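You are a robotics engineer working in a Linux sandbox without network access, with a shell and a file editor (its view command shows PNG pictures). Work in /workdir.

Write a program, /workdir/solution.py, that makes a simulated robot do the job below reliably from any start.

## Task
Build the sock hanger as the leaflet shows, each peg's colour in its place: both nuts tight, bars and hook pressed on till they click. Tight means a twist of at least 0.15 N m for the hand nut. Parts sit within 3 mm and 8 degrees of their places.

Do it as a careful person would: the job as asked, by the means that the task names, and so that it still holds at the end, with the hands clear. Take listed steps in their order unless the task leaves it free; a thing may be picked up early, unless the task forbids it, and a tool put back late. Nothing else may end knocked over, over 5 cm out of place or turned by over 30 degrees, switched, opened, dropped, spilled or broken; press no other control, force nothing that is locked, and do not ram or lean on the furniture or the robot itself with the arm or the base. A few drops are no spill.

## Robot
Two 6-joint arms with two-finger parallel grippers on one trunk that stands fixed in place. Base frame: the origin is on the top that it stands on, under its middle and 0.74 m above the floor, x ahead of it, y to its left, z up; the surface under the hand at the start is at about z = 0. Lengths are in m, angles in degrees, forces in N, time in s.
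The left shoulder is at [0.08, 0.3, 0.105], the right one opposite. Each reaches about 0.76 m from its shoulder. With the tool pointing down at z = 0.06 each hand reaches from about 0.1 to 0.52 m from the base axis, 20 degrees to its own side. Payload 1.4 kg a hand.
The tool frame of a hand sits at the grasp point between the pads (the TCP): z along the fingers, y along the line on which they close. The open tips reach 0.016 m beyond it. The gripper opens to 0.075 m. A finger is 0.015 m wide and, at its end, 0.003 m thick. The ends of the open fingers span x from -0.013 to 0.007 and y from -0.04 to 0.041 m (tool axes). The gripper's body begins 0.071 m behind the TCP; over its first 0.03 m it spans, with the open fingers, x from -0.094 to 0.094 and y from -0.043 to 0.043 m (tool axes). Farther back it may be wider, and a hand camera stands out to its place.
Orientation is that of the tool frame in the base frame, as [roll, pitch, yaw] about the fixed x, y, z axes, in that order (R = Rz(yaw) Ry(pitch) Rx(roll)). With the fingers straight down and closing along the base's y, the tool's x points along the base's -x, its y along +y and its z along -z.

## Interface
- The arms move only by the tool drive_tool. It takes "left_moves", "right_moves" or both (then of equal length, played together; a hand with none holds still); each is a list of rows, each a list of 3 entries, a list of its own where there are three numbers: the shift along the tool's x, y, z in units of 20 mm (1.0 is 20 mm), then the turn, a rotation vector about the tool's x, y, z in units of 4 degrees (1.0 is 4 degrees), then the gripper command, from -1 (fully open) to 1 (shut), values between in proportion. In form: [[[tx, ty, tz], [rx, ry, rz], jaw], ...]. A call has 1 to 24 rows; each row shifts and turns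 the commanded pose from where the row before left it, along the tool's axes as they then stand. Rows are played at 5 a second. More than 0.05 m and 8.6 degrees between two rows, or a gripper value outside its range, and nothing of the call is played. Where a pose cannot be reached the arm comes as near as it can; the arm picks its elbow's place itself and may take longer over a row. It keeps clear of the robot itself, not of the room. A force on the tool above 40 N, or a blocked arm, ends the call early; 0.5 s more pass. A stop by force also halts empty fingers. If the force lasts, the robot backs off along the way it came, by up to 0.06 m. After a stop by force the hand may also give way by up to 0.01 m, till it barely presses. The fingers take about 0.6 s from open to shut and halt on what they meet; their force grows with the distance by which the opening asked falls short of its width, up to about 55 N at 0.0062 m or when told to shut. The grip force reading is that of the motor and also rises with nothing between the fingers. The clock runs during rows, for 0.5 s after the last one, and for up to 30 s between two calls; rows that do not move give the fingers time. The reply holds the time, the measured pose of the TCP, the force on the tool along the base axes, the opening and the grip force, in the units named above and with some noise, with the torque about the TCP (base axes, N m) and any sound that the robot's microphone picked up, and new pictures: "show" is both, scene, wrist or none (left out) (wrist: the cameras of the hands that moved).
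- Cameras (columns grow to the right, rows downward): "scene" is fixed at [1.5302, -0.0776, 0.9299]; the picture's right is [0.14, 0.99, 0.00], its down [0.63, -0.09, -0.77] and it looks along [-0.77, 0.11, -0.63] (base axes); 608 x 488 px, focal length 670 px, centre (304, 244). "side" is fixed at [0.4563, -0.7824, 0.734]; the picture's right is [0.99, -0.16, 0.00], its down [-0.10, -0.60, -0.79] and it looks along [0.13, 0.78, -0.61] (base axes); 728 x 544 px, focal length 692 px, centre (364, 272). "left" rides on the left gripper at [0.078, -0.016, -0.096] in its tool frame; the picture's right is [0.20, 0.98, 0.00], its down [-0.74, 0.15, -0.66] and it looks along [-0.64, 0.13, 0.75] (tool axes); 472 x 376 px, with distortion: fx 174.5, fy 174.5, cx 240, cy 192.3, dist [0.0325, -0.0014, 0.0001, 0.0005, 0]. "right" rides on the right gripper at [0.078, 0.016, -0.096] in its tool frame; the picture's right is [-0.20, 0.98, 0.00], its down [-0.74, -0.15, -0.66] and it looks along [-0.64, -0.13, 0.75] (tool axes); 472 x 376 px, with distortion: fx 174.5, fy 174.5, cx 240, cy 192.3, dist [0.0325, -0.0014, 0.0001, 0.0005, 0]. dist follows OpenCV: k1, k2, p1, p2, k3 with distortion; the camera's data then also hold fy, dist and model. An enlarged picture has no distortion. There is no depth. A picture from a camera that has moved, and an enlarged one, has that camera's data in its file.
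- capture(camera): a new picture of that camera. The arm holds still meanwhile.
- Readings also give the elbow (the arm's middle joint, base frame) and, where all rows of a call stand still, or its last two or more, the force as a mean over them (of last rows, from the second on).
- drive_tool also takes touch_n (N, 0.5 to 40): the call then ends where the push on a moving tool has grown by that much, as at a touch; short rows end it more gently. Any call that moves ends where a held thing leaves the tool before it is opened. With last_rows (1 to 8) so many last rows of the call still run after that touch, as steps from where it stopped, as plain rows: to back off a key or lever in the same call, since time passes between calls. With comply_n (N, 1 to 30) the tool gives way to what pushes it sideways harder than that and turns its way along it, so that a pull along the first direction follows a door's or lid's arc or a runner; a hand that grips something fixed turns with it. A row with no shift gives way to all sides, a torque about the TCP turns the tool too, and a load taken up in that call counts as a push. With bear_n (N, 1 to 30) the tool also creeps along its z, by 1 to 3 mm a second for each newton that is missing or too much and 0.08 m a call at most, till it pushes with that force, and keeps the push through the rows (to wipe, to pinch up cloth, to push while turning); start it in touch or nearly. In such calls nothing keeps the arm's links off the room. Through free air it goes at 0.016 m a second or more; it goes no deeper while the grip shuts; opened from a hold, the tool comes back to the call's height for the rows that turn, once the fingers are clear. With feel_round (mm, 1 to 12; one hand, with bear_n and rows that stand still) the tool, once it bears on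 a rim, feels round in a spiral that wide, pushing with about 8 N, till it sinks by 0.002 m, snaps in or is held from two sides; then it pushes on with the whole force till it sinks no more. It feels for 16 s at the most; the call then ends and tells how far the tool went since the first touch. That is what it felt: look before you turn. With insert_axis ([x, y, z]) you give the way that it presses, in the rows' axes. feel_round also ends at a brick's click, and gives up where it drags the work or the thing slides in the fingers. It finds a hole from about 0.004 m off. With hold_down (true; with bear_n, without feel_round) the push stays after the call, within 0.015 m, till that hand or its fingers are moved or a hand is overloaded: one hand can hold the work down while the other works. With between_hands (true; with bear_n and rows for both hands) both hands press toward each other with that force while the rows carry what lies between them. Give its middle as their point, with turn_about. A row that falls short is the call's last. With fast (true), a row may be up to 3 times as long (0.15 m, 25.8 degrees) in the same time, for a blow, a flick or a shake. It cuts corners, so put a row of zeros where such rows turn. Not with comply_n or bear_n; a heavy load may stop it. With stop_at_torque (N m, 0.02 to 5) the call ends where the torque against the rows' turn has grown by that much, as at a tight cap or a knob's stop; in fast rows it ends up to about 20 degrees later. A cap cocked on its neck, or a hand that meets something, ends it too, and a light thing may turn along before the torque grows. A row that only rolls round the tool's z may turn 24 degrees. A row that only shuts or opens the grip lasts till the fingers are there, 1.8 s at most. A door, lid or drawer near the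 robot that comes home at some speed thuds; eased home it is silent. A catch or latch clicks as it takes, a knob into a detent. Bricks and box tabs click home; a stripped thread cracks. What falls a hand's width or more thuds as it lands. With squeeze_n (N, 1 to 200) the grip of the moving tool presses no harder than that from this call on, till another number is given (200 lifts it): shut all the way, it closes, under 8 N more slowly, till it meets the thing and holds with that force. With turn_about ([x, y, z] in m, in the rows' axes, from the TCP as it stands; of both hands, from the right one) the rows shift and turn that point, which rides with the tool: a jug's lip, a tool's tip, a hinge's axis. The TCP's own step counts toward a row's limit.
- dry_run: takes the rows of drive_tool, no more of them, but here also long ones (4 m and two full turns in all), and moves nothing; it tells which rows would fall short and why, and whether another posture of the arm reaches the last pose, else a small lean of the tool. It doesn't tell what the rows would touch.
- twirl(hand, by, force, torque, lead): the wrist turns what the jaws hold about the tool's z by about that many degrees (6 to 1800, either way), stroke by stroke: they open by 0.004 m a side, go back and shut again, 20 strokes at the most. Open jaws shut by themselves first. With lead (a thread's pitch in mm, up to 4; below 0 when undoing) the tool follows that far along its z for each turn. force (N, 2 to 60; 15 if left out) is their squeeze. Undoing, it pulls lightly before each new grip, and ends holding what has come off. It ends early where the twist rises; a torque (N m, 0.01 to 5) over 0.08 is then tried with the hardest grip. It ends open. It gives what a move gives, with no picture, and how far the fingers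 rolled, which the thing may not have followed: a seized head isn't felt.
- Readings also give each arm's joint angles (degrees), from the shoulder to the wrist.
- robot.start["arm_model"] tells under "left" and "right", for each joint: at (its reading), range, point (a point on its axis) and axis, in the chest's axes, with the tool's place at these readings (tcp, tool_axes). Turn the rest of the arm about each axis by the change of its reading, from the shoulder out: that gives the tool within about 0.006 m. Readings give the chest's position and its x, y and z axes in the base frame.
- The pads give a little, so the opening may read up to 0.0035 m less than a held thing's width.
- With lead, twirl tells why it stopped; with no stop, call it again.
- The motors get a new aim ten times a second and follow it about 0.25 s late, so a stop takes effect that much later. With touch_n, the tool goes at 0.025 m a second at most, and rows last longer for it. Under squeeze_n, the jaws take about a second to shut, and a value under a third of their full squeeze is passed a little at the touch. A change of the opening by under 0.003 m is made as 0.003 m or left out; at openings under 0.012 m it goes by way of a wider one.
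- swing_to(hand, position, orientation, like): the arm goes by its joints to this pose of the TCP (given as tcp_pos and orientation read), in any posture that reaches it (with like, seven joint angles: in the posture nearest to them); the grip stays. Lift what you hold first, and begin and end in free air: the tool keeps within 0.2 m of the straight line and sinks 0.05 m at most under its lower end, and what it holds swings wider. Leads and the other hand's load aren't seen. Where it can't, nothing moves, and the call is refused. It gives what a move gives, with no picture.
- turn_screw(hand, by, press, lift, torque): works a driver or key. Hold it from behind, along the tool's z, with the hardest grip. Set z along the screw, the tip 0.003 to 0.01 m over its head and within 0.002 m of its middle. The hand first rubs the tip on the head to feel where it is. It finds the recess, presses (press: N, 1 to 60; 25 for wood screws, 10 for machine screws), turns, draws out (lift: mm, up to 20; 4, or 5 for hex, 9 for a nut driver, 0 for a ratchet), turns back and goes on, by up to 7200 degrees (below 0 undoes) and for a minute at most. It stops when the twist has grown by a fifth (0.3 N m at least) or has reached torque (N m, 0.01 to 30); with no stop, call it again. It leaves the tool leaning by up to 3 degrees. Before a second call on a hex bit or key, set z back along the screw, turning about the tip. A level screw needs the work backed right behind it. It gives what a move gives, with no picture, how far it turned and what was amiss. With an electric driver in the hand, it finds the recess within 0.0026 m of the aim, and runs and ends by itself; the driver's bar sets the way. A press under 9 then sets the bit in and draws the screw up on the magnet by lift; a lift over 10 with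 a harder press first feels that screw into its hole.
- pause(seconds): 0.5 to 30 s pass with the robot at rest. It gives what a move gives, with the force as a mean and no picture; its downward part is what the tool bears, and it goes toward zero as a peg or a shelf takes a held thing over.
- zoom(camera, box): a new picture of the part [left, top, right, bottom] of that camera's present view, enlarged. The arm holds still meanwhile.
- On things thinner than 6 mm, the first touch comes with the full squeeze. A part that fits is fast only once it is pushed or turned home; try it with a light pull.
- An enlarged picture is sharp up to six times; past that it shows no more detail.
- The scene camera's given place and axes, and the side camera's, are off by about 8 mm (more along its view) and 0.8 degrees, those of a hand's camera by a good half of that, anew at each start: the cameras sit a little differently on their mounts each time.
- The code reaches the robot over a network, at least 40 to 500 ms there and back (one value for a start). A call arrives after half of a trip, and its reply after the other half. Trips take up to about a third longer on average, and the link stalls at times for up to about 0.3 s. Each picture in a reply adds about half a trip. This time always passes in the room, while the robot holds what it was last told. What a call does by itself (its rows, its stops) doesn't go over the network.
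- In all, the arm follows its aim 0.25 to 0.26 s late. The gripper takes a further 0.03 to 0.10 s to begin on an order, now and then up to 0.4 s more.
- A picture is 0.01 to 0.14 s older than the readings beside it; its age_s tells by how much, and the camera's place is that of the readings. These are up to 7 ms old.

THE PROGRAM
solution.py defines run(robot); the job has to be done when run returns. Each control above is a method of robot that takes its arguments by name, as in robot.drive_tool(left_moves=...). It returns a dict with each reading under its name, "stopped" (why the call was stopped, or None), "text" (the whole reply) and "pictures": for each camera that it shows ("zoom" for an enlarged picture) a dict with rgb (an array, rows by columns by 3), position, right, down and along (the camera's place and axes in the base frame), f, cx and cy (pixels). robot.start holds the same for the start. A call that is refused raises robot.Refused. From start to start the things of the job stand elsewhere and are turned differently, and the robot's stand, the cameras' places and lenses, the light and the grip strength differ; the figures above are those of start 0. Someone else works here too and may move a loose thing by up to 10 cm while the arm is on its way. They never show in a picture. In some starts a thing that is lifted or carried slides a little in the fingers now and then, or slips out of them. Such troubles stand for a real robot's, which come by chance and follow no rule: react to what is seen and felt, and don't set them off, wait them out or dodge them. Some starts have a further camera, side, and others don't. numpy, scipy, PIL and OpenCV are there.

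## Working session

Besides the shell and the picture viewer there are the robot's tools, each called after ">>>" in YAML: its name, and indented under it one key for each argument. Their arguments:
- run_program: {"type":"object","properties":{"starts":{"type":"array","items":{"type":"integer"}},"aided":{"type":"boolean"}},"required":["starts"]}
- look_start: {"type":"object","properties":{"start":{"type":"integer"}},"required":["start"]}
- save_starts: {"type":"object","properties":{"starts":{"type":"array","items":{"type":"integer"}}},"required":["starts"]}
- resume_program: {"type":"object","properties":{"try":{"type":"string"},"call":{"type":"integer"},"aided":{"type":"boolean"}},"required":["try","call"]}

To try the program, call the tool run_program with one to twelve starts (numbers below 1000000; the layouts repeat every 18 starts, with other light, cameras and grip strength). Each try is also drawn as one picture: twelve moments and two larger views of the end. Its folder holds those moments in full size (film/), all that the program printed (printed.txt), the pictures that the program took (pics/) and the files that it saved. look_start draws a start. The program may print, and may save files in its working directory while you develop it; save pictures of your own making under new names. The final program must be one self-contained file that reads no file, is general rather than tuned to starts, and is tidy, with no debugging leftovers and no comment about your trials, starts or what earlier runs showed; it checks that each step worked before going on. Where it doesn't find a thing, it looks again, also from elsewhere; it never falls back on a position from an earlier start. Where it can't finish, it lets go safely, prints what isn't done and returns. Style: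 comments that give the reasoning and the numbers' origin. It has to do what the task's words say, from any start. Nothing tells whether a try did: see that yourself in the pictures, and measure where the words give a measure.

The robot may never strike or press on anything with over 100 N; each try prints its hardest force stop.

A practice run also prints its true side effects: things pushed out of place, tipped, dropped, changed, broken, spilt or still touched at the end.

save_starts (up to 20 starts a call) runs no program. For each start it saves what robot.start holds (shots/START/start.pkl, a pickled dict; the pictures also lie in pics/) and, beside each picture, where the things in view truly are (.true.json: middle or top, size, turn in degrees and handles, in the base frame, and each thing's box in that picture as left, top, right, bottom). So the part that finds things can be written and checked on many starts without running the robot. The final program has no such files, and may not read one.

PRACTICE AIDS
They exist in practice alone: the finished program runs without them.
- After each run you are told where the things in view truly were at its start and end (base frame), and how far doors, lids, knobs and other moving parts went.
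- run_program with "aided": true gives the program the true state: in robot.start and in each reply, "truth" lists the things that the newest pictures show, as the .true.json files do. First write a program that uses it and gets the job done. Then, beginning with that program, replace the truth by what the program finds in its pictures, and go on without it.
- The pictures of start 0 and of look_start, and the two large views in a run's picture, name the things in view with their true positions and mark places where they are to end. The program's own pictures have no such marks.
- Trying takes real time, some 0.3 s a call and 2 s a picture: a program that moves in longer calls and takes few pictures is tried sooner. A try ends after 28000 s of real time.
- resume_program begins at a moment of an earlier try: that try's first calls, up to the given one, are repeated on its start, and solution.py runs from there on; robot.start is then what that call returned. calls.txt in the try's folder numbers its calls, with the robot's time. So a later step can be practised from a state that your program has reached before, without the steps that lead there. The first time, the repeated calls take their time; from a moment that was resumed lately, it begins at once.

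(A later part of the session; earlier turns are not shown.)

```bash
cd /workdir; cat src/75_finding.py
```

```text
# ---------------------------------------------------------------- finding things

def paint_distance(features, paint):
    """How unlike a paint each colour is, in standard deviations. Shade and sheen change the
    brightness and the saturation much, but the hue hardly at all."""
    nominal = PAINT_FEATURES[paint]
    vivid = np.linalg.norm(nominal[..., 1:], axis=-1)
    hue, off = unit(nominal[..., 1:]), features - nominal * (1, 0.8, 0.8)
    along = np.sum(off[..., 1:] * hue, -1)
    across = np.linalg.norm(off[..., 1:] - along[..., None] * hue, axis=-1)
    return np.sqrt((off[..., 0] / (0.11 + 0.28 * vivid)) ** 2 + (along / (0.05 + 0.18 * vivid)) ** 2 + (across / 0.05) ** 2)


class Clues:
    """A view at a third of its size, beside what the known things would look like in it."""

    def __init__(self, view, known=()):
        self.view, self.features = view, view.features(1.0)[1::3, 1::3]
        grid = np.stack(np.meshgrid(*(np.arange(1, size, 3) for size in view.size)), -1)
        self.rays = view.rays(grid.reshape(-1, 2))
        self.depth, self.paint = np.full(grid.shape[:2], np.inf), np.full(grid.shape[:2], -1)
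        self.explain(list(known) + view.shades)
        mat = self.paint == PAINTS.index('mat')
        if mat.mean() > 0.02:  # the mat is a neutral grey, so it shows the camera's colour cast
            self.features = self.features - np.median(self.features[mat] - PAINT_FEATURES[self.paint[mat]], 0) * np.float32([0, 1, 1])

    def explain(self, bodies):
        depth, paint = (hit.reshape(self.depth.shape) for hit in first_hits(bodies, self.view.eye.world()[:3, 3], self.rays))
        self.paint, self.depth = np.where(depth < self.depth, paint, self.paint), np.minimum(depth, self.depth)

    def seek(self, paint):
        """Rates each pixel, from -1 to 1, for showing this paint rather than what is known to be there."""
        paint = PAINTS.index(paint)
        known = np.where(self.paint < 0, 2.5, np.minimum(paint_distance(self.features, self.paint), 3))
        for ground in ('mat', 'table'):  # these shine, so they are compared with themselves, as a whole and nearby
            mask = self.paint == PAINTS.index(ground)
            if mask.any():
                blur = self.view.f / 3 * 0.02 / np.median(self.depth[mask])
                near = cv2.GaussianBlur(np.dstack([self.features, mask]) * mask[..., None], (0, 0), blur)[mask]
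                usual = np.array(np.broadcast_arrays(np.median(self.features[mask], 0), near[:, :3] / near[:, 3:]))
                known[mask] = np.minimum(np.linalg.norm(self.features[mask] - usual, axis=2).min(0) / 0.07, 3)
        self.rating = np.clip(np.maximum(known, 1.2) - np.maximum(paint_distance(self.features, paint), 1.2), -0.4, 1)
        alike = cv2.dilate((self.paint == paint).astype(np.uint8), np.ones((3, 3))) > 0
        self.rating[alike] = np.minimum(self.rating[alike], 0)
        wide = cv2.GaussianBlur(self.rating, (0, 0), self.view.f / 3 * 0.025 / np.median(self.depth[self.paint >= 0]))
        self.rating -= np.clip(2 * wide - 0.3, 0, np.maximum(self.rating, 0))  # no part is as big as a table or an arm

    def rate(self, points):
        """The rating at each point, or 0 where it can't be seen."""
        local = apply(inv(self.view.eye.world()), points).astype(np.float32)
        at = np.floor((self.view.centre + 0.5 + self.view.f * local[..., :2] / np.maximum(local[..., 2:], 0.01)) / 3).astype(int)
        inside = np.all((at >= 0) & (at < self.rating.shape[::-1]), -1)
        column, row = np.moveaxis(at * inside[..., None], -1, 0)
        return self.rating[row, column] * (inside & (np.linalg.norm(local, axis=-1) < self.depth[row, column] + 4 * MM))


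def merits(clues, Ts, points, weights=1.0):
    """How well the views agree with a thing's points, for each of a batch of its poses."""
    out = []
    for batch in np.array_split(Ts, len(Ts) // 4000 + 1):
        placed = points @ batch[:, :3, :3].transpose(0, 2, 1) + batch[:, None, :3, 3]
        out.append(sum(clue.rate(placed) for clue in clues))
    return np.mean(np.concatenate(out) * weights, 1)


def likeness(clues, Ts, name):
    """The merits of poses of a part. Its lit side tells most: in the shade, grey is as dark as the mat."""
    points, normals = CORES[name]
    lit = np.clip(Ts[:, 2, :3] @ normals.T + 0.25, 0, 1)
    return merits(clues, Ts, points, lit / lit.mean(1, keepdims=True))


def apart(places, merit, distance, most):
    """Indices of the best places, no two of them close together."""
    picks, left = [], np.argsort(-merit)
    while len(left) and len(picks) < most:
        picks.append(left[0])
        left = left[np.linalg.norm(places[left] - places[left[0]], axis=1) > distance]
    return picks


def core_points(shape, count=120):
    """Points just under the surface of a shape, and the way out from each."""
    points = np.random.default_rng(0).uniform(shape.low, shape.high, (40000, 3))
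    points = points[np.abs(shape.gap(points) + 1.2 * MM) < 0.7 * MM][:count]
    return points, unit(shape.gap(points[:, None] + 2.5 * MM * np.eye(3)) - shape.gap(points[:, None] - 2.5 * MM * np.eye(3)))


def patch(x, y, counts):
    """Points (m) of a grid over a level oblong (mm), and points 15 mm outside its rim."""
    xs, ys = (np.linspace(low + 15, high - 15, count) for (low, high), count in zip((x, y), counts))
    inside = [(a, b, 0) for a in xs for b in ys]
    outside = [(a, b, 0) for a in xs for b in (y[0] - 15, y[1] + 15)] + [(a, b, 0) for a in (x[0] - 15, x[1] + 15) for b in ys]
    return np.array(inside + outside) * MM, np.r_[np.ones(len(inside)), -np.ones(len(outside))]


PAGE = LEAFLET_BOARD @ pose(rot_z(math.pi) @ rot_x(90 * DEG))  # x to the reader's right, y up the page
SEATS = {'spine': [shift(z=SPINE_TOP * MM)],
         **dict.fromkeys(COLOURS, [shift(x * MM, k * RACK_PITCH * MM, RACK_TOP * MM) for x in RACK_ROWS for k in range(-2, 3)])}
KIT_LIST = ['spine'] + 4 * ['blue'] + 4 * ['yellow'] + 2 * ['red'] + 4 * ['bar'] + 2 * ['nut'] + ['post', 'hook']
RESTS = np.array([np.eye(3), rot_x(math.pi), rot_x(90 * DEG), rot_x(-90 * DEG), rot_y(90 * DEG), rot_y(-90 * DEG)])
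CELL = 3 * MM
CELLS = np.stack(np.meshgrid(np.arange(-0.5, 0.47, CELL), np.arange(-0.36, 0.19, CELL), [0.0], indexing='ij'), -1)[:, :, 0]
ON_MAT = np.all(np.abs(CELLS[..., :2]) < (0.37, 0.128), -1)
UNKNOWN_SHAPE = Shape([box(about(0, 740), about(0, 255), (0, SPINE_TOP + STUD_HEIGHT), 'clear', lines='none')])
# Postures with the hand off the tray and over the bare table, against which the black fingers show well.
ASIDE = {'left': [np.array([swing, -20, 95, 72, 0, 0]) * DEG for swing in (60, 40)],
         'right': [np.array([-40, -25, 75, pitch, yaw, 0]) * DEG for pitch, yaw in ((76, 0), (60, -15), (60, 15))]}
CORES = {name: core_points(SHAPES[name]) for name in KIT_LIST}
EYES = [[(x, BAR_EYE), (x, -BAR_EYE), (-x, -BAR_EYE), (-x, BAR_EYE)] for x in TENONS[::-1]] + [[(SPINE_EYE, 0), (-SPINE_EYE, 0)]]
PLAN_MIDDLE, PLAN_SCALE = np.array([100.8, 44.6]), 0.364
PART_PAINTS = {'spine': 'white', 'bar': 'teal', 'nut': 'orange', 'post': 'grey', 'hook': 'white', **{c: c for c in COLOURS}}


def spine_doubt(part=None):
    """The spine has little play in its cradle, but the weight of one peg rolls it by up to 6 degrees."""
    if part is not None and part.name in COLOURS:
        return spread((0.5, 0.7, 0.7), (2.5, 0.15, 0.1))
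    return spread((0.5, 0.3, 0.4), (0.4, 0.15, 0.1))


class Finder(Cell):
    def named(self, name, parent):
        return [thing for thing in self.things if thing.name == name and thing.parent is parent]

    # --- looking

    def sight(self, camera, part):
        """How many points of a part's outline a fixed camera would show, enlarged."""
        width, height = 6 * camera.size
        picture = {'rgb': np.broadcast_to(0, (height, width, 3)), 'f': 6 * camera.f, 'cx': width / 2, 'cy': height / 2}
        return Outline(View(picture, camera.frame), part, self.scene(), 6).plain.sum()

    def look(self, arm, region, free=(), witness=None, cameras=1, pressed=False, attempts=4):
        """Fits the hand and the free things to its camera's view of a region, and to the views of
        the fixed cameras that show most of the `witness`: the one lacks depth, the others detail."""
        fixed = [] if witness is None else sorted(self.fixed, key=lambda camera: -self.sight(camera, witness))[:cameras]
        steady = [] if pressed else self.kit()
        bodies = [thing for thing in self.things if thing in steady or set(thing.chain()) & set(free)]
        return self.fit([(camera, region) for camera in [arm.camera] + fixed], list(free), bodies, attempts)

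    def lookout(self, arm, point, earlier=()):
        """A pose of the hand, well clear of things, from which its camera sees a point past the
        fingers; if it can be, from another side than from the `earlier` places."""
        outward = math.atan2(*(point - arm.kin.base)[1::-1])
        best, others = (-math.inf, None), [body for body in self.scene() if body not in arm.bodies()]
        for turn, tilt, distance in itertools.product((0, -30, 30, -60, 60), (0, 15, 30, 45, 60), (0.25, 0.33, 0.42, 0.55)):
            rot = pointing(outward + turn * DEG, tilt * DEG)
            sight = rot @ rot_y(-17 * DEG)[:, 2]  # the middle of what the hand leaves free of the picture
            place = point - distance * sight
            T = pose(rot, place - rot @ arm.camera.frame.T[:3, 3])
            joints = arm.joints(T)[None]
            if arm.kin.margin(joints) < 8 * DEG:
                continue
            hidden = first_hits(others, place, unit(cube(point, 0.015) - place))[0] < distance - 0.04
            again = sum(max(0, sight @ unit(point - other)) ** 12 for other in earlier)
            merit = -8 * distance - abs(turn) / 100 - 4 * hidden.mean() - 4 * again
            if merit > best[0] and self.gaps(arm, joints, 0.03, self.other(arm).bodies(), reach=0.04).min() > 0.035:
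                best = (merit, T)
        return best

    # --- the tray and the leaflet

    def standing_places(self, clues, face, size, counts, most):
        """The likeliest poses of a big thing that stands on the table within the arms' reach and
        turns an oblong face to the camera."""
        points, weights = patch(*size, counts)
        points, clues = apply(face, points), [clues]
        x, y, yaw = np.reshape(np.meshgrid(np.arange(0.1, 0.8, 0.03), np.arange(-0.6, 0.7, 0.03), np.arange(0, 360, 8) * DEG), (3, -1))
        Ts = poses(turns(2, yaw), np.c_[x, y, 0 * x])
        Ts = Ts[np.sum((Ts @ face)[:, :3, 2] * unit(clues[0].view.eye.T[:3, 3] - Ts[:, :3, 3]), 1) > 0.15]
        for size in (1, 0.6, 0.3):
            best = Ts[np.argsort(-merits(clues, Ts, points, weights))[:300]]
            jitter = self.random.standard_normal((15, 300, 3)) * size
            Ts = (best @ poses(turns(2, jitter[..., 2] * 3 * DEG), jitter * (0.012, 0.012, 0))).reshape(-1, 4, 4)
        ends = np.c_[Ts[:, :2, 3], 0.2 * Ts[:, :2, 0]]
        return Ts[apart(ends, merits(clues, Ts, points, weights), 0.02, most)]

    def find_tray(self, camera):
        """The mat is a dark oblong on the light table; the holders on it tell its ends apart."""
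        clues = Clues(self.snap(camera))
        clues.rating = np.clip((np.percentile(clues.features[..., 0], 85) - 0.22 - clues.features[..., 0]) / 0.1, -1, 1)
        tray, told, best = Frame(np.eye(4), standing(10, 1.5), None, SHAPES['tray'], 'tray'), camera.frame.T, (0.45, None)
        for T in self.standing_places(clues, np.eye(4), (about(0, 740), about(0, 255)), (10, 4), 2):
            for turn in (0, math.pi):
                tray.T = T @ pose(rot_z(turn))
                support = Fit([clues.view], [tray], self.scene() + [tray], [camera.frame, tray]).solve().support()[0]
                best = best_of([best, (support, tray.T, camera.frame.T)])
                camera.frame.T = told
        say('tray', camera.name, best[0])
        return None if best[1] is None else best[1:]

    def find_leaflet(self):
        """The page is light and has print all over it."""
        clues = [Clues(self.snap(camera), self.stand) for camera in self.fixed]
        for clue in clues:
            light = clue.view.features(0.6)[..., 0]
            paper = cv2.morphologyEx(light, cv2.MORPH_CLOSE, np.ones((7, 7)))
            near = clue.view.f * 0.02 / np.linalg.norm(clue.view.eye.T[:3, 3] - self.tray.T[:3, 3])
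            ink = cv2.GaussianBlur(((paper - light > 0.06) & (paper > np.percentile(light, 85) - 0.15)).astype(np.float32), (0, 0), near)
            clue.rating = np.clip(np.minimum((paper - np.percentile(light, 85) + 0.2) / 0.08, ink / 0.04 - 1), -1, 1)[1::3, 1::3]
        leaflet, best = Frame(np.eye(4), standing(15, 4), None, SHAPES['leaflet'], 'leaflet'), (0.55, None)
        for clue in clues:
            for leaflet.T in self.standing_places(clue, PAGE, (about(0, LEAFLET_WIDTH), (0, LEAFLET_SLOPE)), (7, 5), 10):
                support, count = Fit([clue.view for clue in clues], [leaflet], self.scene() + [leaflet], [leaflet]).solve().support()
                best = best_of([best, (support * min(1, count / 100), leaflet.T)])
        say('leaflet', best[0])
        return best[1]

    def pin_to_robot(self):
        """The fixed cameras' places are told to some 2 cm. The arms' feet, whose places are
        exact, show by how much they, and with them the tray, have to be shifted."""
        robot = Frame(shift(*self.tray.T[:2, 3]), standing(20, 0.8))
        feet = [Frame(inv(robot.T) @ arm.foot.T, None, robot, FOOT_SHAPE) for arm in self.arms]
        scene = self.things + feet + [body for arm in self.arms for body in arm.bodies()]
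        for camera in self.fixed:
            view = self.snap(camera, cube(self.arms[0].foot.T[:3, 3] * (1, 1, 0), (0.09, 0.15, 0.02)))
            fit = Fit([view], feet, scene, [robot]).solve(4)
            say('pin', *fit.support(), fit.strayed() * MMD)
            if fit.rating() > 0.3:
                break
            fit.undo()
        for frame in [self.tray, self.leaflet] + [camera.frame for camera in self.fixed]:
            frame.T = fit.priors[0] @ inv(robot.T) @ frame.T

    def read_colours(self, camera):
        """The pegs' colours for each group of eyes, from the leaflet's view from above."""
        spots = [apply(self.leaflet.T @ PAGE, [(np.array(eye) * PLAN_SCALE + PLAN_MIDDLE + (dx, dy)).tolist() + [0]
                                               for eye in eyes for dx in (-1, 1) for dy in (-2, 2)] * np.full(3, MM))
                 for eyes in EYES]
        view = self.snap(camera, np.concatenate([cube(spot, 0.02) for spot in np.concatenate(spots)]))
        seen = [cv2.remap(view.features(0.8), view.pixels(points)[None].astype(np.float32), None, cv2.INTER_LINEAR) for points in spots]
        unlike = {order: [np.median(paint_distance(features, PAINTS.index(paint))) for features, paint in zip(seen, order)]
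                  for order in itertools.permutations(COLOURS)}
        best, second = sorted(unlike, key=lambda order: sum(unlike[order]))[:2]
        say('colours', best, np.array(unlike[best]), np.array(unlike[second]))
        return best if max(unlike[best]) < 3.5 and sum(unlike[second]) > sum(unlike[best]) + 3 else None

    # --- the parts

    def relief(self):
        """The height of what a part could lie on, over the cells of the tray's surroundings:
        once for all known things, and once without the high ones, under which a part can roll."""
        above = apply(self.tray.T, 100 * UP)
        rays = unit(apply(self.tray.T, CELLS.reshape(-1, 3)) - above)
        top = np.maximum(above[2] + rays[:, 2] * first_hits(self.things, above, rays)[0], 0).reshape(CELLS.shape[:2])
        return np.array([top, np.where(top > 0.04, MAT_TOP * MM, top)])

    def guesses(self, name, clues, area, rests):
        """Likely poses of a loose part in an area of the cells. Poses are drawn at random round the
        spots where the views agree on its colour, let down on what lies there, and the fittest breed."""
        shape, relief, to_tray, out = SHAPES[name], self.relief(), inv(self.tray.T), []

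        def dropped(Ts, layer):
            skin = apply(to_tray, SKINS[name] @ Ts[:, :3, :3].transpose(0, 2, 1) + Ts[:, None, :3, 3])
            cell = np.clip(np.rint((skin - CELLS[0, 0])[..., :2] / CELL).astype(int), 0, np.array(CELLS.shape[:2]) - 1)
            Ts[:, 2, 3] += np.max(relief[layer, cell[..., 0], cell[..., 1]] - skin[..., 2], 1) + shape.r.max()
            return Ts

        def drawn(seed, count):
            rot = turns(2, self.random.uniform(0, 2 * math.pi, count)) @ self.random.choice(rests, count)
            at_seed = np.einsum('nij,nj->ni', rot, self.random.choice(CORES[name][0], count))
            return dropped(poses(rot, spots[seed] - at_seed + self.random.normal(0, 3 * MM, (count, 3))), layers[seed])

        heights = np.arange(6 * MM, max(shape.high[2] - shape.low[2], 0.02), 0.01)
        some = area & np.all(np.indices(area.shape) % 2, 0)
        spots = CELLS[some] + UP * (relief[:, None, some, None] + heights[:, None, None])
        layers, spots = np.repeat((0, 1), spots[0].size // 3), apply(self.tray.T, spots.reshape(-1, 3))
        merit = merits(clues, poses(np.eye(3), spots), cube(np.zeros(3), 3 * MM)[[0, 3, 5, 6]]) + 0.01 * layers
        seeds = apart(spots, merit, 0.02, 30)
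        promise = np.array([likeness(clues, drawn(seed, 250), name).max() for seed in seeds])
        for seed in np.array(seeds)[apart(spots[seeds], promise, max(0.025, 0.5 * shape.radius), 5)]:
            Ts = drawn(seed, 1500)
            for size in 0.7 ** np.arange(6):
                best = Ts[np.argsort(-likeness(clues, Ts, name))[:40]]
                steps = self.random.normal(0, size * 4 * MM, (8, 40, 3))
                rot = turns(2, 2 * steps[..., 2] / shape.radius) @ best[:, :3, :3]
                young = poses(rot, best[:, :3, 3] + (best[:, :3, :3] - rot) @ shape.middle + steps)
                Ts = np.r_[best, dropped(young.reshape(-1, 4, 4), layers[seed])]
                if size > 0.6:
                    out += list(Ts[apart(Ts[:, :3, :3].reshape(-1, 9), likeness(clues, Ts, name), 1.5, 3)[1:]])
            out.append(Ts[np.argmax(likeness(clues, Ts, name))])
        return np.reshape(out, (-1, 4, 4))

    def proof(self, part, clues):
        """Fits a part to the views' edges, and rates it by these and by its colour."""
        fit = Fit([clue.view for clue in clues], [part], self.things + self.stand + [part], [part]).solve()
        return fit.rating() + 0.3 * min(1.0, likeness(clues, part.T[None], part.name)[0])

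    def likeliest(self, name, clues, near=np.zeros(3), reach=math.inf, enough=0.85, seats=()):
        """The rating and pose of the part of this kind that the views show best among what is not yet known.
        A true pose rates about 1 and a false one about 0.5. Of poses that fit about as well, the plainest
        wins: in a seat, upright, level, askew."""
        for clue in clues:
            clue.seek(PART_PAINTS[name])
        part, found = Frame(np.eye(4), spread(0.4, 0.5), None, SHAPES[name], name), [(0.0, None)]
        seats = np.array(list(seats) + [self.tray.T @ seat for seat in SEATS.get(name, ())])
        if len(seats):
            part.T = seat = seats[np.argmax(likeness(clues, seats, name))]
            rating = self.proof(part, clues)
            found.append((rating + 0.15 * (rating > 0.65), seat))
        around = np.linalg.norm(apply(self.tray.T, CELLS)[..., :2] - near[:2], axis=2) < reach
        turn = 3 * MM / part.shape.radius / DEG
        for area, upright in itertools.product((around & ON_MAT, around & ~ON_MAT), (True, False)):
            if area.sum() < 20 or best_of(found)[0] > enough:
                continue
            # A bar's two faces look alike, so it is never taken to lie on its back.
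            Ts, level = self.guesses(name, clues, area, RESTS[:1] if upright else RESTS[1 + (name == 'bar'):]), []
            for part.T in Ts[np.argsort(-likeness(clues, Ts, name))[:10]]:
                axes = block_diag(part.T[:3, :3], part.T[:3, :3])
                part.cov = axes.T @ standing(2.5, turn) @ axes
                level.append((self.proof(part, clues) + 0.06 + 0.06 * upright, part.T))
            found += level
            part.cov = spread(2.5, 1.5 * turn)
            for _, part.T in sorted(level, key=lambda entry: -entry[0])[:4 * (best_of(found)[0] < enough)]:
                found.append((self.proof(part, clues), part.T))
        say('locate', name, round(best_of(found)[0], 2), None if len(found) == 1 else pose_step(self.tray.world(), best_of(found)[1]) * MMD)
        return best_of(found)

    def locate(self, name, clues, least, **limits):
        rating, T = self.likeliest(name, clues, **limits)
        if rating < least:
            return None
        part = self.add(name, inv(self.tray.T) @ T, self.tray)
        for clue in clues:
            clue.explain([part])
        return part

    def keepsake(self, view):
        """Clues from a view, which stay true when the arms move on."""
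        view.eye = Frame(view.eye.world())
        view.shades = [Frame(body.world(), shape=body.shape) for arm in self.arms for body in arm.bodies()]
        return Clues(view, self.things + self.stand)

    def fixed_clues(self, regions, free=()):
        clues = []
        for camera in self.fixed:
            fit = self.fit([(camera, region) for region in regions], list(free), self.kit())
            self.keep(fit)
            clues += [self.keepsake(view) for view in fit.views]
        return clues

    def hand_clues(self, arms, point, size, earlier=()):
        """Takes a hand to where it overlooks a point; what it sees of known things also calibrates it."""
        places = [clue.view.eye.T[:3, 3] for clue in earlier]
        _, T, arm = best_of([(*self.lookout(arm, point, places), arm) for arm in arms])
        if T is None:
            return []
        try:
            self.rest(self.other(arm))
            self.travel(arm, T, 0.03)
        except Trouble as trouble:
            print(trouble)
            return []
        fit = self.fit([(arm.camera, None), (arm.camera, cube(point, (size, size, 0.04)))], [], self.kit())
        self.keep(fit)
        return [self.keepsake(fit.views[1])]

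    def find_furniture(self):
        """Finds the tray and the leaflet, and brings the fixed cameras into one frame with the tray."""
        seen = {camera: self.find_tray(camera) for camera in self.fixed}
        seen = {camera: result for camera, result in seen.items() if result}
        if not seen:
            return False
        self.things, self.fixed = [], list(seen)
        self.tray = self.add('tray', seen[self.fixed[0]][0])
        for camera, (tray, eye) in seen.items():
            camera.frame.T, camera.frame.cov = self.tray.T @ inv(tray) @ eye, spread((3, 3, 8), 0.3)
        leaflet = self.find_leaflet()
        if leaflet is not None:
            self.leaflet = self.add('leaflet', leaflet)
        return leaflet is not None

    def survey(self):
        """Finds everything, and calibrates the hand cameras and the left arm on the way."""
        left, right = self.arms
        for posture in (left.joints(shift(z=0.04) @ left.hand.T), self.HOME['left'], None):
            if self.find_furniture():
                break
            if posture is None:
                raise Trouble('the tray and the leaflet are not both to be seen')
            self.travel(left, posture)
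        self.pin_to_robot()

        # Till the parts are found, the arms keep out of the whole space that they could fill.
        self.stand.append(Frame(np.eye(4), None, self.tray, UNKNOWN_SHAPE))
        left.slide(shift(z=0.04) @ left.hand.T)
        right.slide(shift(0, -0.01, 0.03) @ right.hand.T)
        for arm in (right, left):
            if not any(self.travel(arm, posture) or self.find_mount(arm) for posture in ASIDE[arm.side]):
                raise Trouble(f'the {arm.side} camera does not show its fingers')

        on_tray = lambda x: apply(self.tray.T, (x, 0, 0.04))
        clues = self.fixed_clues([apply(self.tray.T, cube((x, 0, 0.05), (0.2, 0.14, 0.05))) for x in (-0.2, 0.2)])
        missing = [name for name in KIT_LIST if name not in SEATS or not self.locate(name, clues, 0.85, reach=0)]
        for least, spots in ((0.85, (-0.3, 0.05)), (0.85, (-0.33,)), (0.82, (-0.1, -0.3)), (0.78, (0.2, -0.33))):
            for x in spots if missing else ():
                clues += self.hand_clues([left], on_tray(x), 0.13, clues)
            missing = [name for name in missing if not self.locate(name, clues, least)]
        self.stand.pop()
        if missing:
            raise Trouble('not found: ' + ', '.join(missing))
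        self.spine = self.named('spine', self.tray)[0]

    def seek(self, part, seats):
        """Looks for a lost part in ever wider circles round where it last was."""
        clues, last = [], part.world()[:3, 3] * (1, 1, 0) + 0.05 * UP
        for least, size in ((0.85, 0.14), (0.75, 0.14), (0.7, 0.25), (0.62, 0.45)):
            limits = dict(near=last, reach=1.4 * size, enough=1.1)
            self.spine.cov = spine_doubt(part)
            clues += self.fixed_clues([cube(last, (size, size, 0.05))], [self.spine])
            rating, T = self.likeliest(part.name, clues, seats=[base.world() @ T for base, T in seats], **limits)
            spot = (apply(T, part.shape.middle), part.shape.radius + 0.04) if rating > 0.65 else (last, size)
            clues += self.hand_clues(self.arms, *spot, clues)
            rating, T = self.likeliest(part.name, clues, seats=[base.world() @ T for base, T in seats], **limits)
            if rating > least:
                part.T, part.parent = inv(self.tray.T) @ T, self.tray
                return True
        return False

    def refind(self, part, seats):
        """Finds a part that has slipped or been moved, which may be in one of the seats (a base and a pose
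        on it each), and then any loose neighbour that is no longer where it was."""
        self.things.remove(part)
        self.refit_tray()
        views = [self.snap(camera, cube(part.world()[:3, 3] * (1, 1, 0.4), (0.16, 0.16, 0.05))) for camera in self.fixed]
        strays = []
        for thing in self.things:
            if thing.parent is self.tray and thing.name not in SEATS:
                thing.cov = spread(1.5, 1.5)
                fit = Fit(views, [thing], self.scene(), [thing]).solve()
                fit.undo()
                strays += [thing] * (not fit.shows(thing, 0.45))
        say('strays', [thing.name for thing in strays])
        self.things = [thing for thing in self.things if thing not in strays]
        found = self.seek(part, seats)
        self.things.append(part)
        for thing in strays:
            self.seek(thing, [(thing.parent, thing.T)])
            self.things.append(thing)
        if not found:
            raise Trouble(f'the {part.name} is not to be found')
```

```bash
cd /workdir; cat src/30_vision.py; cat src/50_things.py
```

```text
# ---------------------------------------------------------------- fitting shapes to pictures

class Frame:
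    """A pose that is known only so well (cov), perhaps riding on another frame."""

    def __init__(self, T, cov=None, parent=None, shape=None, name=''):
        self.T, self.cov, self.parent, self.shape, self.name = T, cov, parent, shape, name

    def world(self):
        return self.T if self.parent is None else self.parent.world() @ self.T

    def chain(self):
        return [self] + (self.parent.chain() if self.parent else [])


ROOM = Frame(np.eye(4))


def colour_features(rgb):
    """Log brightness and two chroma values; shading changes only the first."""
    rgb = np.asarray(rgb, np.float32) + 14  # the offset keeps the grain of dark areas small
    total = rgb.sum(-1)
    return np.stack([0.5 * np.log(total), 2.2 * (rgb[..., 0] - rgb[..., 2]) / total,
                     1.3 * (2 * rgb[..., 1] - rgb[..., 0] - rgb[..., 2]) / total], -1)


PAINT_FEATURES = colour_features(list(PAINT.values()))


def camera_pose(picture):
    axes = np.array([picture['right'], picture['down'], picture['along']], float).T
    return pose(Rotation.from_matrix(axes).as_matrix(), picture['position'])


class View:
    """A picture without distortion, and the frame of the camera that took it."""

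    def __init__(self, picture, eye):
        self.rgb, self.eye = np.asarray(picture['rgb']), eye
        self.f, self.centre = picture['f'], np.array([picture['cx'], picture['cy']]) - 0.5
        self.size = np.array(self.rgb.shape[1::-1])
        self.blurred, self.shades = {}, []

    def features(self, blur):
        if blur not in self.blurred:
            self.blurred[blur] = colour_features(cv2.GaussianBlur(self.rgb.astype(np.float32), (0, 0), blur))
        return self.blurred[blur]

    def pixels(self, points):
        local = apply(inv(self.eye.world()), points)
        return self.centre + self.f * local[..., :2] / np.maximum(local[..., 2:], 1e-3)

    def rays(self, pixels):
        flat = (np.asarray(pixels, float) - self.centre) / self.f
        return unit(np.concatenate([flat, np.ones_like(flat[..., :1])], -1)) @ self.eye.world()[:3, :3].T

    def shows(self, body):
        """Whether the ball round a body reaches into the picture."""
        x, y, z = apply(inv(self.eye.world()) @ body.world(), body.shape.middle)
        low, high = -self.centre / self.f, (self.size - self.centre) / self.f
        inside = np.r_[(x, y) - low * z, high * z - (x, y)] / np.hypot(1, np.r_[low, high])
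        return min(inside.min(), z) > -body.shape.radius

    def on_level(self, pixels, height):
        rays, origin = self.rays(pixels), self.eye.world()[:3, 3]
        return origin + rays * (height - origin[2]) / rays[..., 2:]


def first_hits(bodies, origin, rays, own=None, skip=None):
    distance, paint = np.full(len(rays), np.inf), np.full(len(rays), -1)
    for body in bodies:
        T = body.world()
        start = (origin - T[:3, 3]) @ T[:3, :3]
        to_middle = T[:3, :3] @ (body.shape.middle - start)
        beside = to_middle @ to_middle - np.maximum(rays @ to_middle, 0) ** 2
        near = np.nonzero(beside < body.shape.radius ** 2)[0]
        if len(near):
            d, p = body.shape.cast(start, rays[near] @ T[:3, :3], skip[near] if body is own else None)
            paint[near], distance[near] = np.where(d < distance[near], p, paint[near]), np.minimum(d, distance[near])
    return distance, paint


class Outline:
    """Points along those edges of a body that a view should show, with the colour step
    that is to be expected across each."""

    def __init__(self, view, body, scene, spacing):
        self.view, self.body = view, body
        shape, to_body = body.shape, inv(body.world()) @ view.eye.world()
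        eye, to_cam = to_body[:3, 3], inv(to_body)
        sight = (shape.a + shape.b) / 2 - eye
        front1, front2 = np.sum(shape.n1 * sight, 1) < 0, np.sum(shape.n2 * sight, 1) < 0
        edges = np.nonzero(shape.drawn & ((front1 != front2) | (front1 & shape.sharp)))[0]
        a, b = apply(to_cam, shape.a[edges]), apply(to_cam, shape.b[edges])

        # Cut the edges to the field of view, then space the points evenly in the picture.
        low, high = (4 - view.centre) / view.f, (view.size - 5 - view.centre) / view.f
        walls = np.array([[1, 0, -low[0]], [-1, 0, high[0]], [0, 1, -low[1]], [0, -1, high[1]], [0, 0, 1]]).T
        room_a, room_b = (p @ walls - [0, 0, 0, 0, 0.015] for p in (a, b))
        cut = room_a / np.where(room_a == room_b, 1e-12, room_a - room_b)
        t0, t1 = np.where(room_a < 0, cut, 0).max(1), np.where(room_b < 0, cut, 1).min(1)
        keep = (t0 < t1) & ~((room_a < 0) & (room_b < 0)).any(1)
        edges, a, b, t0, t1 = edges[keep], a[keep], b[keep], t0[keep], t1[keep]
        a, b = a + t0[:, None] * (b - a), a + t1[:, None] * (b - a)
        length = view.f * np.linalg.norm(a[:, :2] / a[:, 2:] - b[:, :2] / b[:, 2:], axis=1)
        count = np.floor(length / spacing + (edges * 0.618) % 1).astype(int)
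        which = np.repeat(np.arange(len(edges)), count)
        s = (np.arange(len(which)) - np.repeat(np.cumsum(count) - count, count) + 0.5) / count[which]
        s = s * a[which, 2] / (s * a[which, 2] + (1 - s) * b[which, 2])
        edge, t = edges[which], t0[which] + s * (t1 - t0)[which]

        # A rounded edge shows where the line of sight grazes it; a crease shows at its crest.
        run = shape.b[edge] - shape.a[edge]
        core = shape.a[edge] + t[:, None] * run
        crest = unit(shape.n1[edge] + shape.n2[edge])
        out = unit(np.cross(run, core - eye))
        out *= np.where(np.sum(out * crest, 1) < 0, -1, 1)[:, None]
        rim = (front1 != front2)[edge]
        bulge = np.where(rim[:, None], out, crest)
        local = core + shape.r[edge, None] * bulge
        sight = (local - eye) @ body.world()[:3, :3].T
        distance = np.linalg.norm(sight, axis=1)
        behind, paint = first_hits(scene, view.eye.world()[:3, 3], unit(sight), body, shape.owner[edge])
        own = shape.paints[shape.owner[edge]]
        slack = 0.8 * MM + 1.5 * shape.r[edge]
        seen = (behind > distance - slack) & ~((behind < distance + slack) & (paint == own))

        # Shading can reverse a small step in brightness, but hardly a large one, nor one in hue.
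        step = np.where((rim & (paint >= 0))[:, None], PAINT_FEATURES[paint] - PAINT_FEATURES[own], 0)
        step[:, 1:] = np.where((rim & (paint < 0))[:, None], -PAINT_FEATURES[own, 1:], step[:, 1:])
        hued = np.linalg.norm(step[:, 1:], axis=1) > 0.3
        step[:, 0] *= np.where(hued, 0.2, np.abs(step[:, 0]) > 0.3)
        step[~hued, 1:] = 0
        self.step = unit(step)[seen]
        self.plain = (rim & (paint != own))[seen]
        self.local, self.edge, self.t, self.bulge = local[seen], edge[seen], t[seen], bulge[seen]
        normal = (out @ to_cam[:3, :3].T)[seen]
        self.normal = unit(normal[:, :2])
        self.start = view.pixels(apply(body.world(), self.local))

    def offsets(self):
        """How far each point lies outside the place where it was drawn (pixels)."""
        return np.sum((self.view.pixels(apply(self.body.world(), self.local)) - self.start) * self.normal, 1)

    def gradient(self):
        """The change of the offsets as the points move along the base axes."""
        eye = self.view.eye.world()
        cam = apply(inv(eye) @ self.body.world(), self.local)
        rate = np.c_[self.normal, -np.sum(self.normal * cam[:, :2], 1) / cam[:, 2]] * self.view.f / cam[:, 2:]
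        return rate @ eye[:3, :3].T

    def jacobian(self, free):
        points, rate = apply(self.body.world(), self.local), self.gradient()
        out = np.zeros((len(points), 6 * len(free)))
        for i, frame in enumerate(free):
            sign = (frame in self.body.chain()) - (frame in self.view.eye.chain())
            if sign:
                T = frame.world()
                out[:, 6 * i:6 * i + 6] = sign * np.c_[rate @ T[:3, :3], np.cross(points - T[:3, 3], rate) @ T[:3, :3]]
        return out

    def profile(self, steps, pitch, blur):
        """How much the picture looks like each point's edge, at `steps` places to either side."""
        along = np.arange(-steps - 1, steps + 2) * pitch
        total = 0
        for aside in (-1.5, 0.0, 1.5):
            at = (self.start + aside * pitch * self.normal[:, ::-1] * (1, -1))[:, None] + along[:, None] * self.normal[:, None]
            total = total + cv2.remap(self.view.features(blur), at.astype(np.float32), None, cv2.INTER_LINEAR,
                                      borderMode=cv2.BORDER_REPLICATE)
        slope = (total[:, 2:] - total[:, :-2]) * (blur + 0.7) / (6 * pitch)
        size = np.linalg.norm(slope, axis=2)
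        agree = np.einsum('nsk,nk->ns', slope, self.step)
        known = self.step.any(1)[:, None]
        return np.where(known, np.clip(agree, 0, None) * 0.6 + 0.4 * size * (agree > 0), 0.6 * size)


def edge_score(strength):
    return strength / (strength + 0.04)  # a slope of 0.04 is a faint edge, some four times the grain


def edge_peaks(strength, pitch, most=4):
    """Places (pixels) and strengths of the best few edges in each profile."""
    mid, before, after = strength[:, 1:-1], strength[:, :-2], strength[:, 2:]
    peak = np.where((mid > before) & (mid >= after) & (mid > 0.012), mid, 0)
    best = np.argsort(-peak, 1)[:, :most]
    mid, before, after, peak = (np.take_along_axis(v, best, 1) for v in (mid, before, after, peak))
    fine = 0.5 * (before - after) / np.minimum(before - 2 * mid + after, -1e-9)
    return (best + 1 - strength.shape[1] // 2 + np.clip(fine, -0.5, 0.5)) * pitch, peak


class Fit:
    """Moves the free frames, within their uncertainty, till the bodies' edges lie on edges
    in the views. `scene` is all that can hide them or lie behind them."""

    NOISE = 1.2  # pixels; more than an edge's scatter, since neighbouring points err alike

    def __init__(self, views, bodies, scene, free):
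        self.views, self.bodies, self.scene, self.free = views, bodies, scene, free
        self.priors = [frame.T.copy() for frame in free]
        self.prior_cov = np.zeros((6 * len(free),) * 2)
        for i, frame in enumerate(free):
            self.prior_cov[6 * i:6 * i + 6, 6 * i:6 * i + 6] = frame.cov
        self.prior_info = np.linalg.inv(self.prior_cov)
        self.cov, self.outlines, self.matched = self.prior_cov, [], {}
        self.random = np.random.default_rng(0)

    def draw(self, spacing):
        drawn = []
        for view in self.views:
            scene = [body for body in self.scene + view.shades if view.shows(body)]
            drawn += [Outline(view, body, scene, spacing) for body in self.bodies if body in scene]
        self.outlines = [o for o in drawn if len(o.local)]
        return bool(self.outlines)

    def strayed(self):
        return np.concatenate([pose_step(prior, frame.T) for prior, frame in zip(self.priors, self.free)])

    def move(self, step):
        for i, frame in enumerate(self.free):
            frame.T = step_pose(frame.T, step[6 * i:6 * i + 6])

    def jacobian(self):
        return np.concatenate([o.jacobian(self.free) for o in self.outlines])

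    def search(self, scale):
        """Tries many poses at random and closes in on the best; this gets past wrong edges
        that would trap the refinement. Returns how widely it looked (pixels)."""
        if not self.draw(9):
            return 0.0
        J, cov = self.jacobian(), self.prior_cov * scale ** 2
        width = float(np.clip(3 * np.percentile(np.sqrt(np.sum(J @ cov * J, 1)), 80), 4, 90))
        pitch = max(1.0, width / 24)
        steps = int(width / pitch) + 2
        strength = np.concatenate([o.profile(steps, pitch, round(max(1.0, 0.7 * pitch), 1)) for o in self.outlines])
        some = self.random.permutation(len(J))[:500]
        J, score = (J[some] / pitch).astype(np.float32), edge_score(strength[some]).astype(np.float32)
        score -= score.mean(1, keepdims=True)
        score[:, [0, -1]] = 0
        mean, strayed, rows = np.zeros(len(cov)), self.strayed(), np.arange(len(J)) * score.shape[1]
        for soften in (3.0, 2.2, 1.6, 1.2, 0.9, 0.6, 0.4):
            soft = cv2.GaussianBlur(score, (2 * int(3 * soften) + 3, 1), soften).ravel()
            trials = mean + self.random.standard_normal((1200, len(cov))) @ np.linalg.cholesky(cov).T
            at = np.clip(trials.astype(np.float32) @ J.T + steps + 0.5, 0, 2 * steps).astype(np.int32)
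            far = np.sum((trials + strayed) @ self.prior_info * (trials + strayed), 1)
            best = trials[np.argsort(0.1 * far - soft[at + rows].sum(1))[:40]]
            mean, cov = best[:15].mean(0), 1.2 * np.cov(best.T) + 0.08 * cov
        self.move(mean)
        return width

    def refine(self, widths):
        """Least squares on the nearest likely edges, with an ever narrower idea of near."""
        self.matched = {}
        if not self.draw(6):
            return
        steps = int(2.5 * widths[0]) + 2
        place, strength = edge_peaks(np.concatenate([o.profile(steps, 1.0, 0.9) for o in self.outlines]), 1.0)
        merit = edge_score(strength) * np.sqrt(strength / np.maximum(strength[:, :1], 1e-9))
        rows = np.arange(len(place))
        for width in widths:
            J = self.jacobian()
            miss = place - np.concatenate([o.offsets() for o in self.outlines])[:, None]
            likely = merit * np.exp(-0.5 * (miss / width) ** 2)
            pick = likely.argmax(1)
            miss, weight = miss[rows, pick], likely[rows, pick] / self.NOISE ** 2
            self.cov = np.linalg.inv(J.T * weight @ J + self.prior_info)
            self.move(self.cov @ (J.T @ (weight * miss) - self.prior_info @ self.strayed()))
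        found = np.split((np.abs(miss) < 1.5) & (strength[rows, pick] > 0.02),
                         np.cumsum([len(o.local) for o in self.outlines])[:-1])
        self.matched = {(o.view, o.body): hit[o.plain] for o, hit in zip(self.outlines, found)}

    def solve(self, tries=1):
        """Further tries start from poses drawn at random, and the one that finds most edges counts."""
        results = []
        for attempt in range(tries):
            if attempt:
                self.undo()
                self.move(np.linalg.cholesky(self.prior_cov) @ self.random.standard_normal(len(self.prior_cov)))
            scale = 1.0
            while self.search(scale) > 14 and scale > 0.05:
                scale *= 0.35
            self.refine((4, 3, 2.5, 2))
            self.refine((2, 1.5, 1.2, 1, 1))
            results.append((self.rating(), [frame.T for frame in self.free], self.cov, self.matched))
        _, Ts, self.cov, self.matched = best_of(results)
        for frame, T in zip(self.free, Ts):
            frame.T = T
        return self

    def support(self, body=None, view=None):
        """Which share of the expected outline was found, and how many points that is of."""
        hits = [hit for (v, b), hit in self.matched.items() if body in (None, b) and view in (None, v)]
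        hits = np.concatenate(hits) if hits else np.zeros(0)
        return (float(hits.mean()) if len(hits) else 0.0), len(hits)

    def rating(self):
        support, count = self.support()
        return support * count / (count + 15)

    def shows(self, body=None, least=0.4, view=None):
        """Whether enough of an outline was found; the fewer its points, the less they tell against it."""
        support, count = self.support(body, view)
        return support > least - 1 / math.sqrt(count + 1)

    def agrees(self):
        """A right fit finds 0.6 to 0.9 of the outlines in each view, and a wrong one 0.45 at most."""
        return all(self.shows(least=0.55, view=view) for view in self.views)

    def cov_of(self, frame):
        i = 6 * self.free.index(frame)
        return self.cov[i:i + 6, i:i + 6]

    def undo(self):
        for frame, prior in zip(self.free, self.priors):
            frame.T = prior.copy()



# ---------------------------------------------------------------- the things and the hand

# All sizes are in mm, measured on enlarged pictures. In the frames of the tray (the mat with
# its wooden holders) and of the spine, x runs along the spine, from the racks to the rails.
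SPINE_TOP, MAT_TOP, RACK_TOP, RAIL_TOP = 88, 8, 76, 20
TENONS, STUD, SPINE_EYE, BAR_EYE, BEAM = (80, 135), 38, 170.1, 81.8, 14
TENON_HEIGHT, STUD_HEIGHT, PLATE, COLUMN_TOP, POST_TOP = 10, 24, 7, 46, 59
PEG_LENGTH, PEG_HEAD, NUT_HEIGHT = 58, 15, 22
RACK_ROWS, RACK_PITCH = (-228, -272), 46
COLOURS = ('blue', 'yellow', 'red')  # the pegs go by these names


def eye(x, y, z, wall, paint):
    return [box(x, (y[0], y[0] + wall), z, paint, 0.7), box(x, (y[1] - wall, y[1]), z, paint, 0.7),
            box((x[0], x[0] + wall), y, z, paint, 0.7), box((x[1] - wall, x[1]), y, z, paint, 0.7)]


def hole(x, z, radius):
    return rod((x, 0, z - 0.1), (x, 0, z + 0.02), radius, 'hole', lines='outline')


def tray_shape():
    solids = [box(about(0, 740), about(0, 255), (-3, MAT_TOP), 'mat', 3.5),
              box((-600, 470), (-450, 190), (-5, 0), 'table', lines='none')]
    for side in (-1, 1):
        block = about(side * 107.5, 16.2)
        solids += [box(block, about(0, 40.2), (MAT_TOP, SPINE_TOP - BEAM), 'wood', 0.5),
                   box(block, (10.35, 20.1), (71, 84), 'wood', 0.5), box(block, (-20.1, -10.35), (71, 84), 'wood', 0.5),
                   box((211.7, 358), about(side * 45, 10.6), (MAT_TOP, RAIL_TOP), 'wood', 0.5)]
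        solids += [box(about(x, 20), (side * 118, side * 109.8), (MAT_TOP, 74), 'wood', 0.5) for x in RACK_ROWS]
    return Shape(solids + [box(about(x, 20.2), about(0, 236), (68, RACK_TOP), 'wood', 0.5) for x in RACK_ROWS])


def spine_shape():
    solids = [box(about(0, 323), about(0, 20.6), (-BEAM, 0), 'white', 1.9)]
    for side in (-1, 1):
        solids += eye(about(side * SPINE_EYE, 19.4), about(0, 25.4), (-BEAM, 0), 3.7, 'white')
        x = side * STUD
        solids += [rod((x, 0, 0), (x, 0, 22.2), 2.9, 'brass'), rod((x, 0, 22.2), (x, 0, STUD_HEIGHT), 2.9, 'brass', 2)]
        for x in side * np.array(TENONS):
            solids += [box(about(x, 8), about(0, 8), (-1, 8), 'white', lines='outline'),
                       taper(about(x, 8), about(0, 8), 8, about(x, 6.3), about(0, 6.3), TENON_HEIGHT, 'white')]
    return Shape(solids)


def bar_shape():
    solids = [box(about(0, 12.9), about(0, 140), (0, BEAM), 'teal', 1.6),
              box(about(0, 17), about(0, 16.3), (0, BEAM), 'teal', 0.7)]
    for side in (-1, 1):
        solids += eye(about(0, 19.7), about(side * BAR_EYE, 25.7), (0, BEAM), 4, 'teal')
    return Shape(solids)


def peg_shape(paint):
    widths = [(17.3, 0), (17.3, 16.7), (11.4, 34.8), (13.15, 42.2), (7.65, PEG_LENGTH)]
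    return Shape([box(about(0, 13.7), about(0, 23.6), (0, PEG_HEAD), paint, 1.8)] +
                 [taper(about(0, 10.3), about(0, w0), -z0, about(0, 10.3), about(0, w1), -z1, paint)
                  for (w0, z0), (w1, z1) in zip(widths, widths[1:])])


def nut_shape():
    return Shape([rod((0, 0, 0), (0, 0, 7), 7.1, 'steel'), rod((0, 0, 7), (0, 0, 21), 11, 'orange', sides=24),
                  rod((0, 0, 21), (0, 0, NUT_HEIGHT), 11, 'orange', 10.2, sides=24), hole(0, NUT_HEIGHT, 3)])


def post_shape():
    return Shape([box(about(0, 100), about(0, 22.2), (0, PLATE), 'grey', 0.5),
                  rod((0, 0, PLATE), (0, 0, COLUMN_TOP), 7.5, 'grey'), rod((0, 0, COLUMN_TOP), (0, 0, 57.5), 5, 'grey'),
                  rod((0, 0, 57.5), (0, 0, POST_TOP), 5, 'grey', 4.1), hole(-STUD, PLATE, 3.4), hole(STUD, PLATE, 3.4)])


def hook_shape():
    bend = [(19.2 * math.cos(a), 0, 58.4 + 19.2 * math.sin(a)) for a in np.linspace(239.5, -21, 11) * DEG]
    wire = [(0, 0, 20.5), (0, 0, 33.2)] + bend
    return Shape([rod((0, 0, 0), (0, 0, 20.5), 11, 'white')] +
                 [rod(a, b, 4, 'white', sides=12, lines='outline') for a, b in zip(wire, wire[1:])])


# The leaflet's frame lies under the middle of its front edge, with y to the reader.
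LEAFLET_WIDTH, LEAFLET_SLOPE, LEAFLET_DEPTH, BOARD = 423, 301, 191, 3
LEAFLET_BOARD = pose(rot_x(30 * DEG), (0, 0, 4 * MM))


def leaflet_shape():
    board = box(about(0, LEAFLET_WIDTH), (-BOARD, 0), (0, LEAFLET_SLOPE), 'paper')
    return Shape([Solid(*np.split(apply(LEAFLET_BOARD, board.corners), 2), 'paper', lines='outline'),
                  box(about(0, 420), (-LEAFLET_DEPTH, -3), (0, 4), 'paper', lines='outline'),
                  *(taper(about(x, 3), (-182, -4), 4, about(x, 3), about(-117, 3), 196, 'paper', 'none') for x in (-130, 130))])


SHAPES = {'tray': tray_shape(), 'spine': spine_shape(), 'bar': bar_shape(), 'nut': nut_shape(),
          'post': post_shape(), 'hook': hook_shape(), 'leaflet': leaflet_shape(),
          **{paint: peg_shape(paint) for paint in COLOURS}}
SKINS = {name: shape.skin(0.03 if name == 'leaflet' else 0.008) for name, shape in SHAPES.items() if name != 'tray'}

# Sections of a finger along the tool's z: z, both ends in x, inner and outer face from the pad.
FINGER = [(13, -5.2, 6, 0.1, 2.1), (11, -7.3, 6.4, 0.2, 2.4), (-3, -19.8, 6.4, 0.4, 4.6),
          (-17, -32.5, 6.6, 1.2, 7.7), (-31, -44.5, 6.5, 2, 13.9), (-45, -61.6, 7, 3.3, 19.6),
          (-58, -95, 5, 4, 28), (-69, -95, 5, 4, 28)]
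TIP, FULL_OPENING = 16, 75 * MM  # the tips touch things a little beyond where they are seen to end


def finger_shape(side):
    rings = [np.array(oblong((x0, x1), (side * y0, side * y1), z)) * MM for z, x0, x1, y0, y1 in FINGER]
    return Shape([Solid(a, b, 'black', lines='outline' if b[0, 2] > -50 * MM else 'none')
                  for a, b in zip(rings, rings[1:])])


def palm_shape(mount):
    """The gripper's body, and the camera on its stalk: a 20 mm cube just behind the lens."""
    cube = box(about(0, 21), about(0, 21), about(-15.5, 21), 'black').corners
    return Shape([box((-95, 7), about(0, 90), (-88, -67), 'black', lines='none'),
                  rod((-44, 0, -88), (-44, 0, -195), 28.2, 'black', lines='outline'),
                  rod((-20, 0, -116), apply(mount, cube.mean(0)) / MM, 6, 'clear', sides=4, lines='none'),
                  Solid(*np.split(apply(mount, cube), 2), 'clear', lines='none')])


FINGER_SHAPES = {side: finger_shape(side) for side in (-1, 1)}
FINGER_SKINS = {side: np.r_[FINGER_SHAPES[side].skin(11 * MM),
                            np.array([(x, side * y, TIP) for x in (-5, 6) for y in (0, 3)]) * MM] for side in (-1, 1)}

# The arm's three links and its foot as round bars, and the post between the arms.
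LINK_RADIUS = 0.046
LINK_SHAPES = [Shape([rod((0, 0, -30), (0, 0, length / MM + 30), LINK_RADIUS / MM, 'white', sides=8, lines='none')])
               for length in (UPPER_ARM, FOREARM, WRIST)]
FOOT_SHAPE = Shape([rod((0, 0, -105), (0, 0, 0), 42, 'black', sides=8, lines='none'),
                    box(about(0, 70.6), about(0, 200), (-105, -103), 'black', lines='outline'),
                    box(about(0, 76), about(0, 204), (-105, -35), 'clear', lines='none')])
TRUNK_SHAPE = Shape([rod((0, 0, z0), (0, 0, z1), r0, 'black', r1, sides=12, lines='none')
                     for z0, z1, r0, r1 in ((0, 50, 51, 51), (50, 115, 46, 27), (115, 900, 22, 22))])
```

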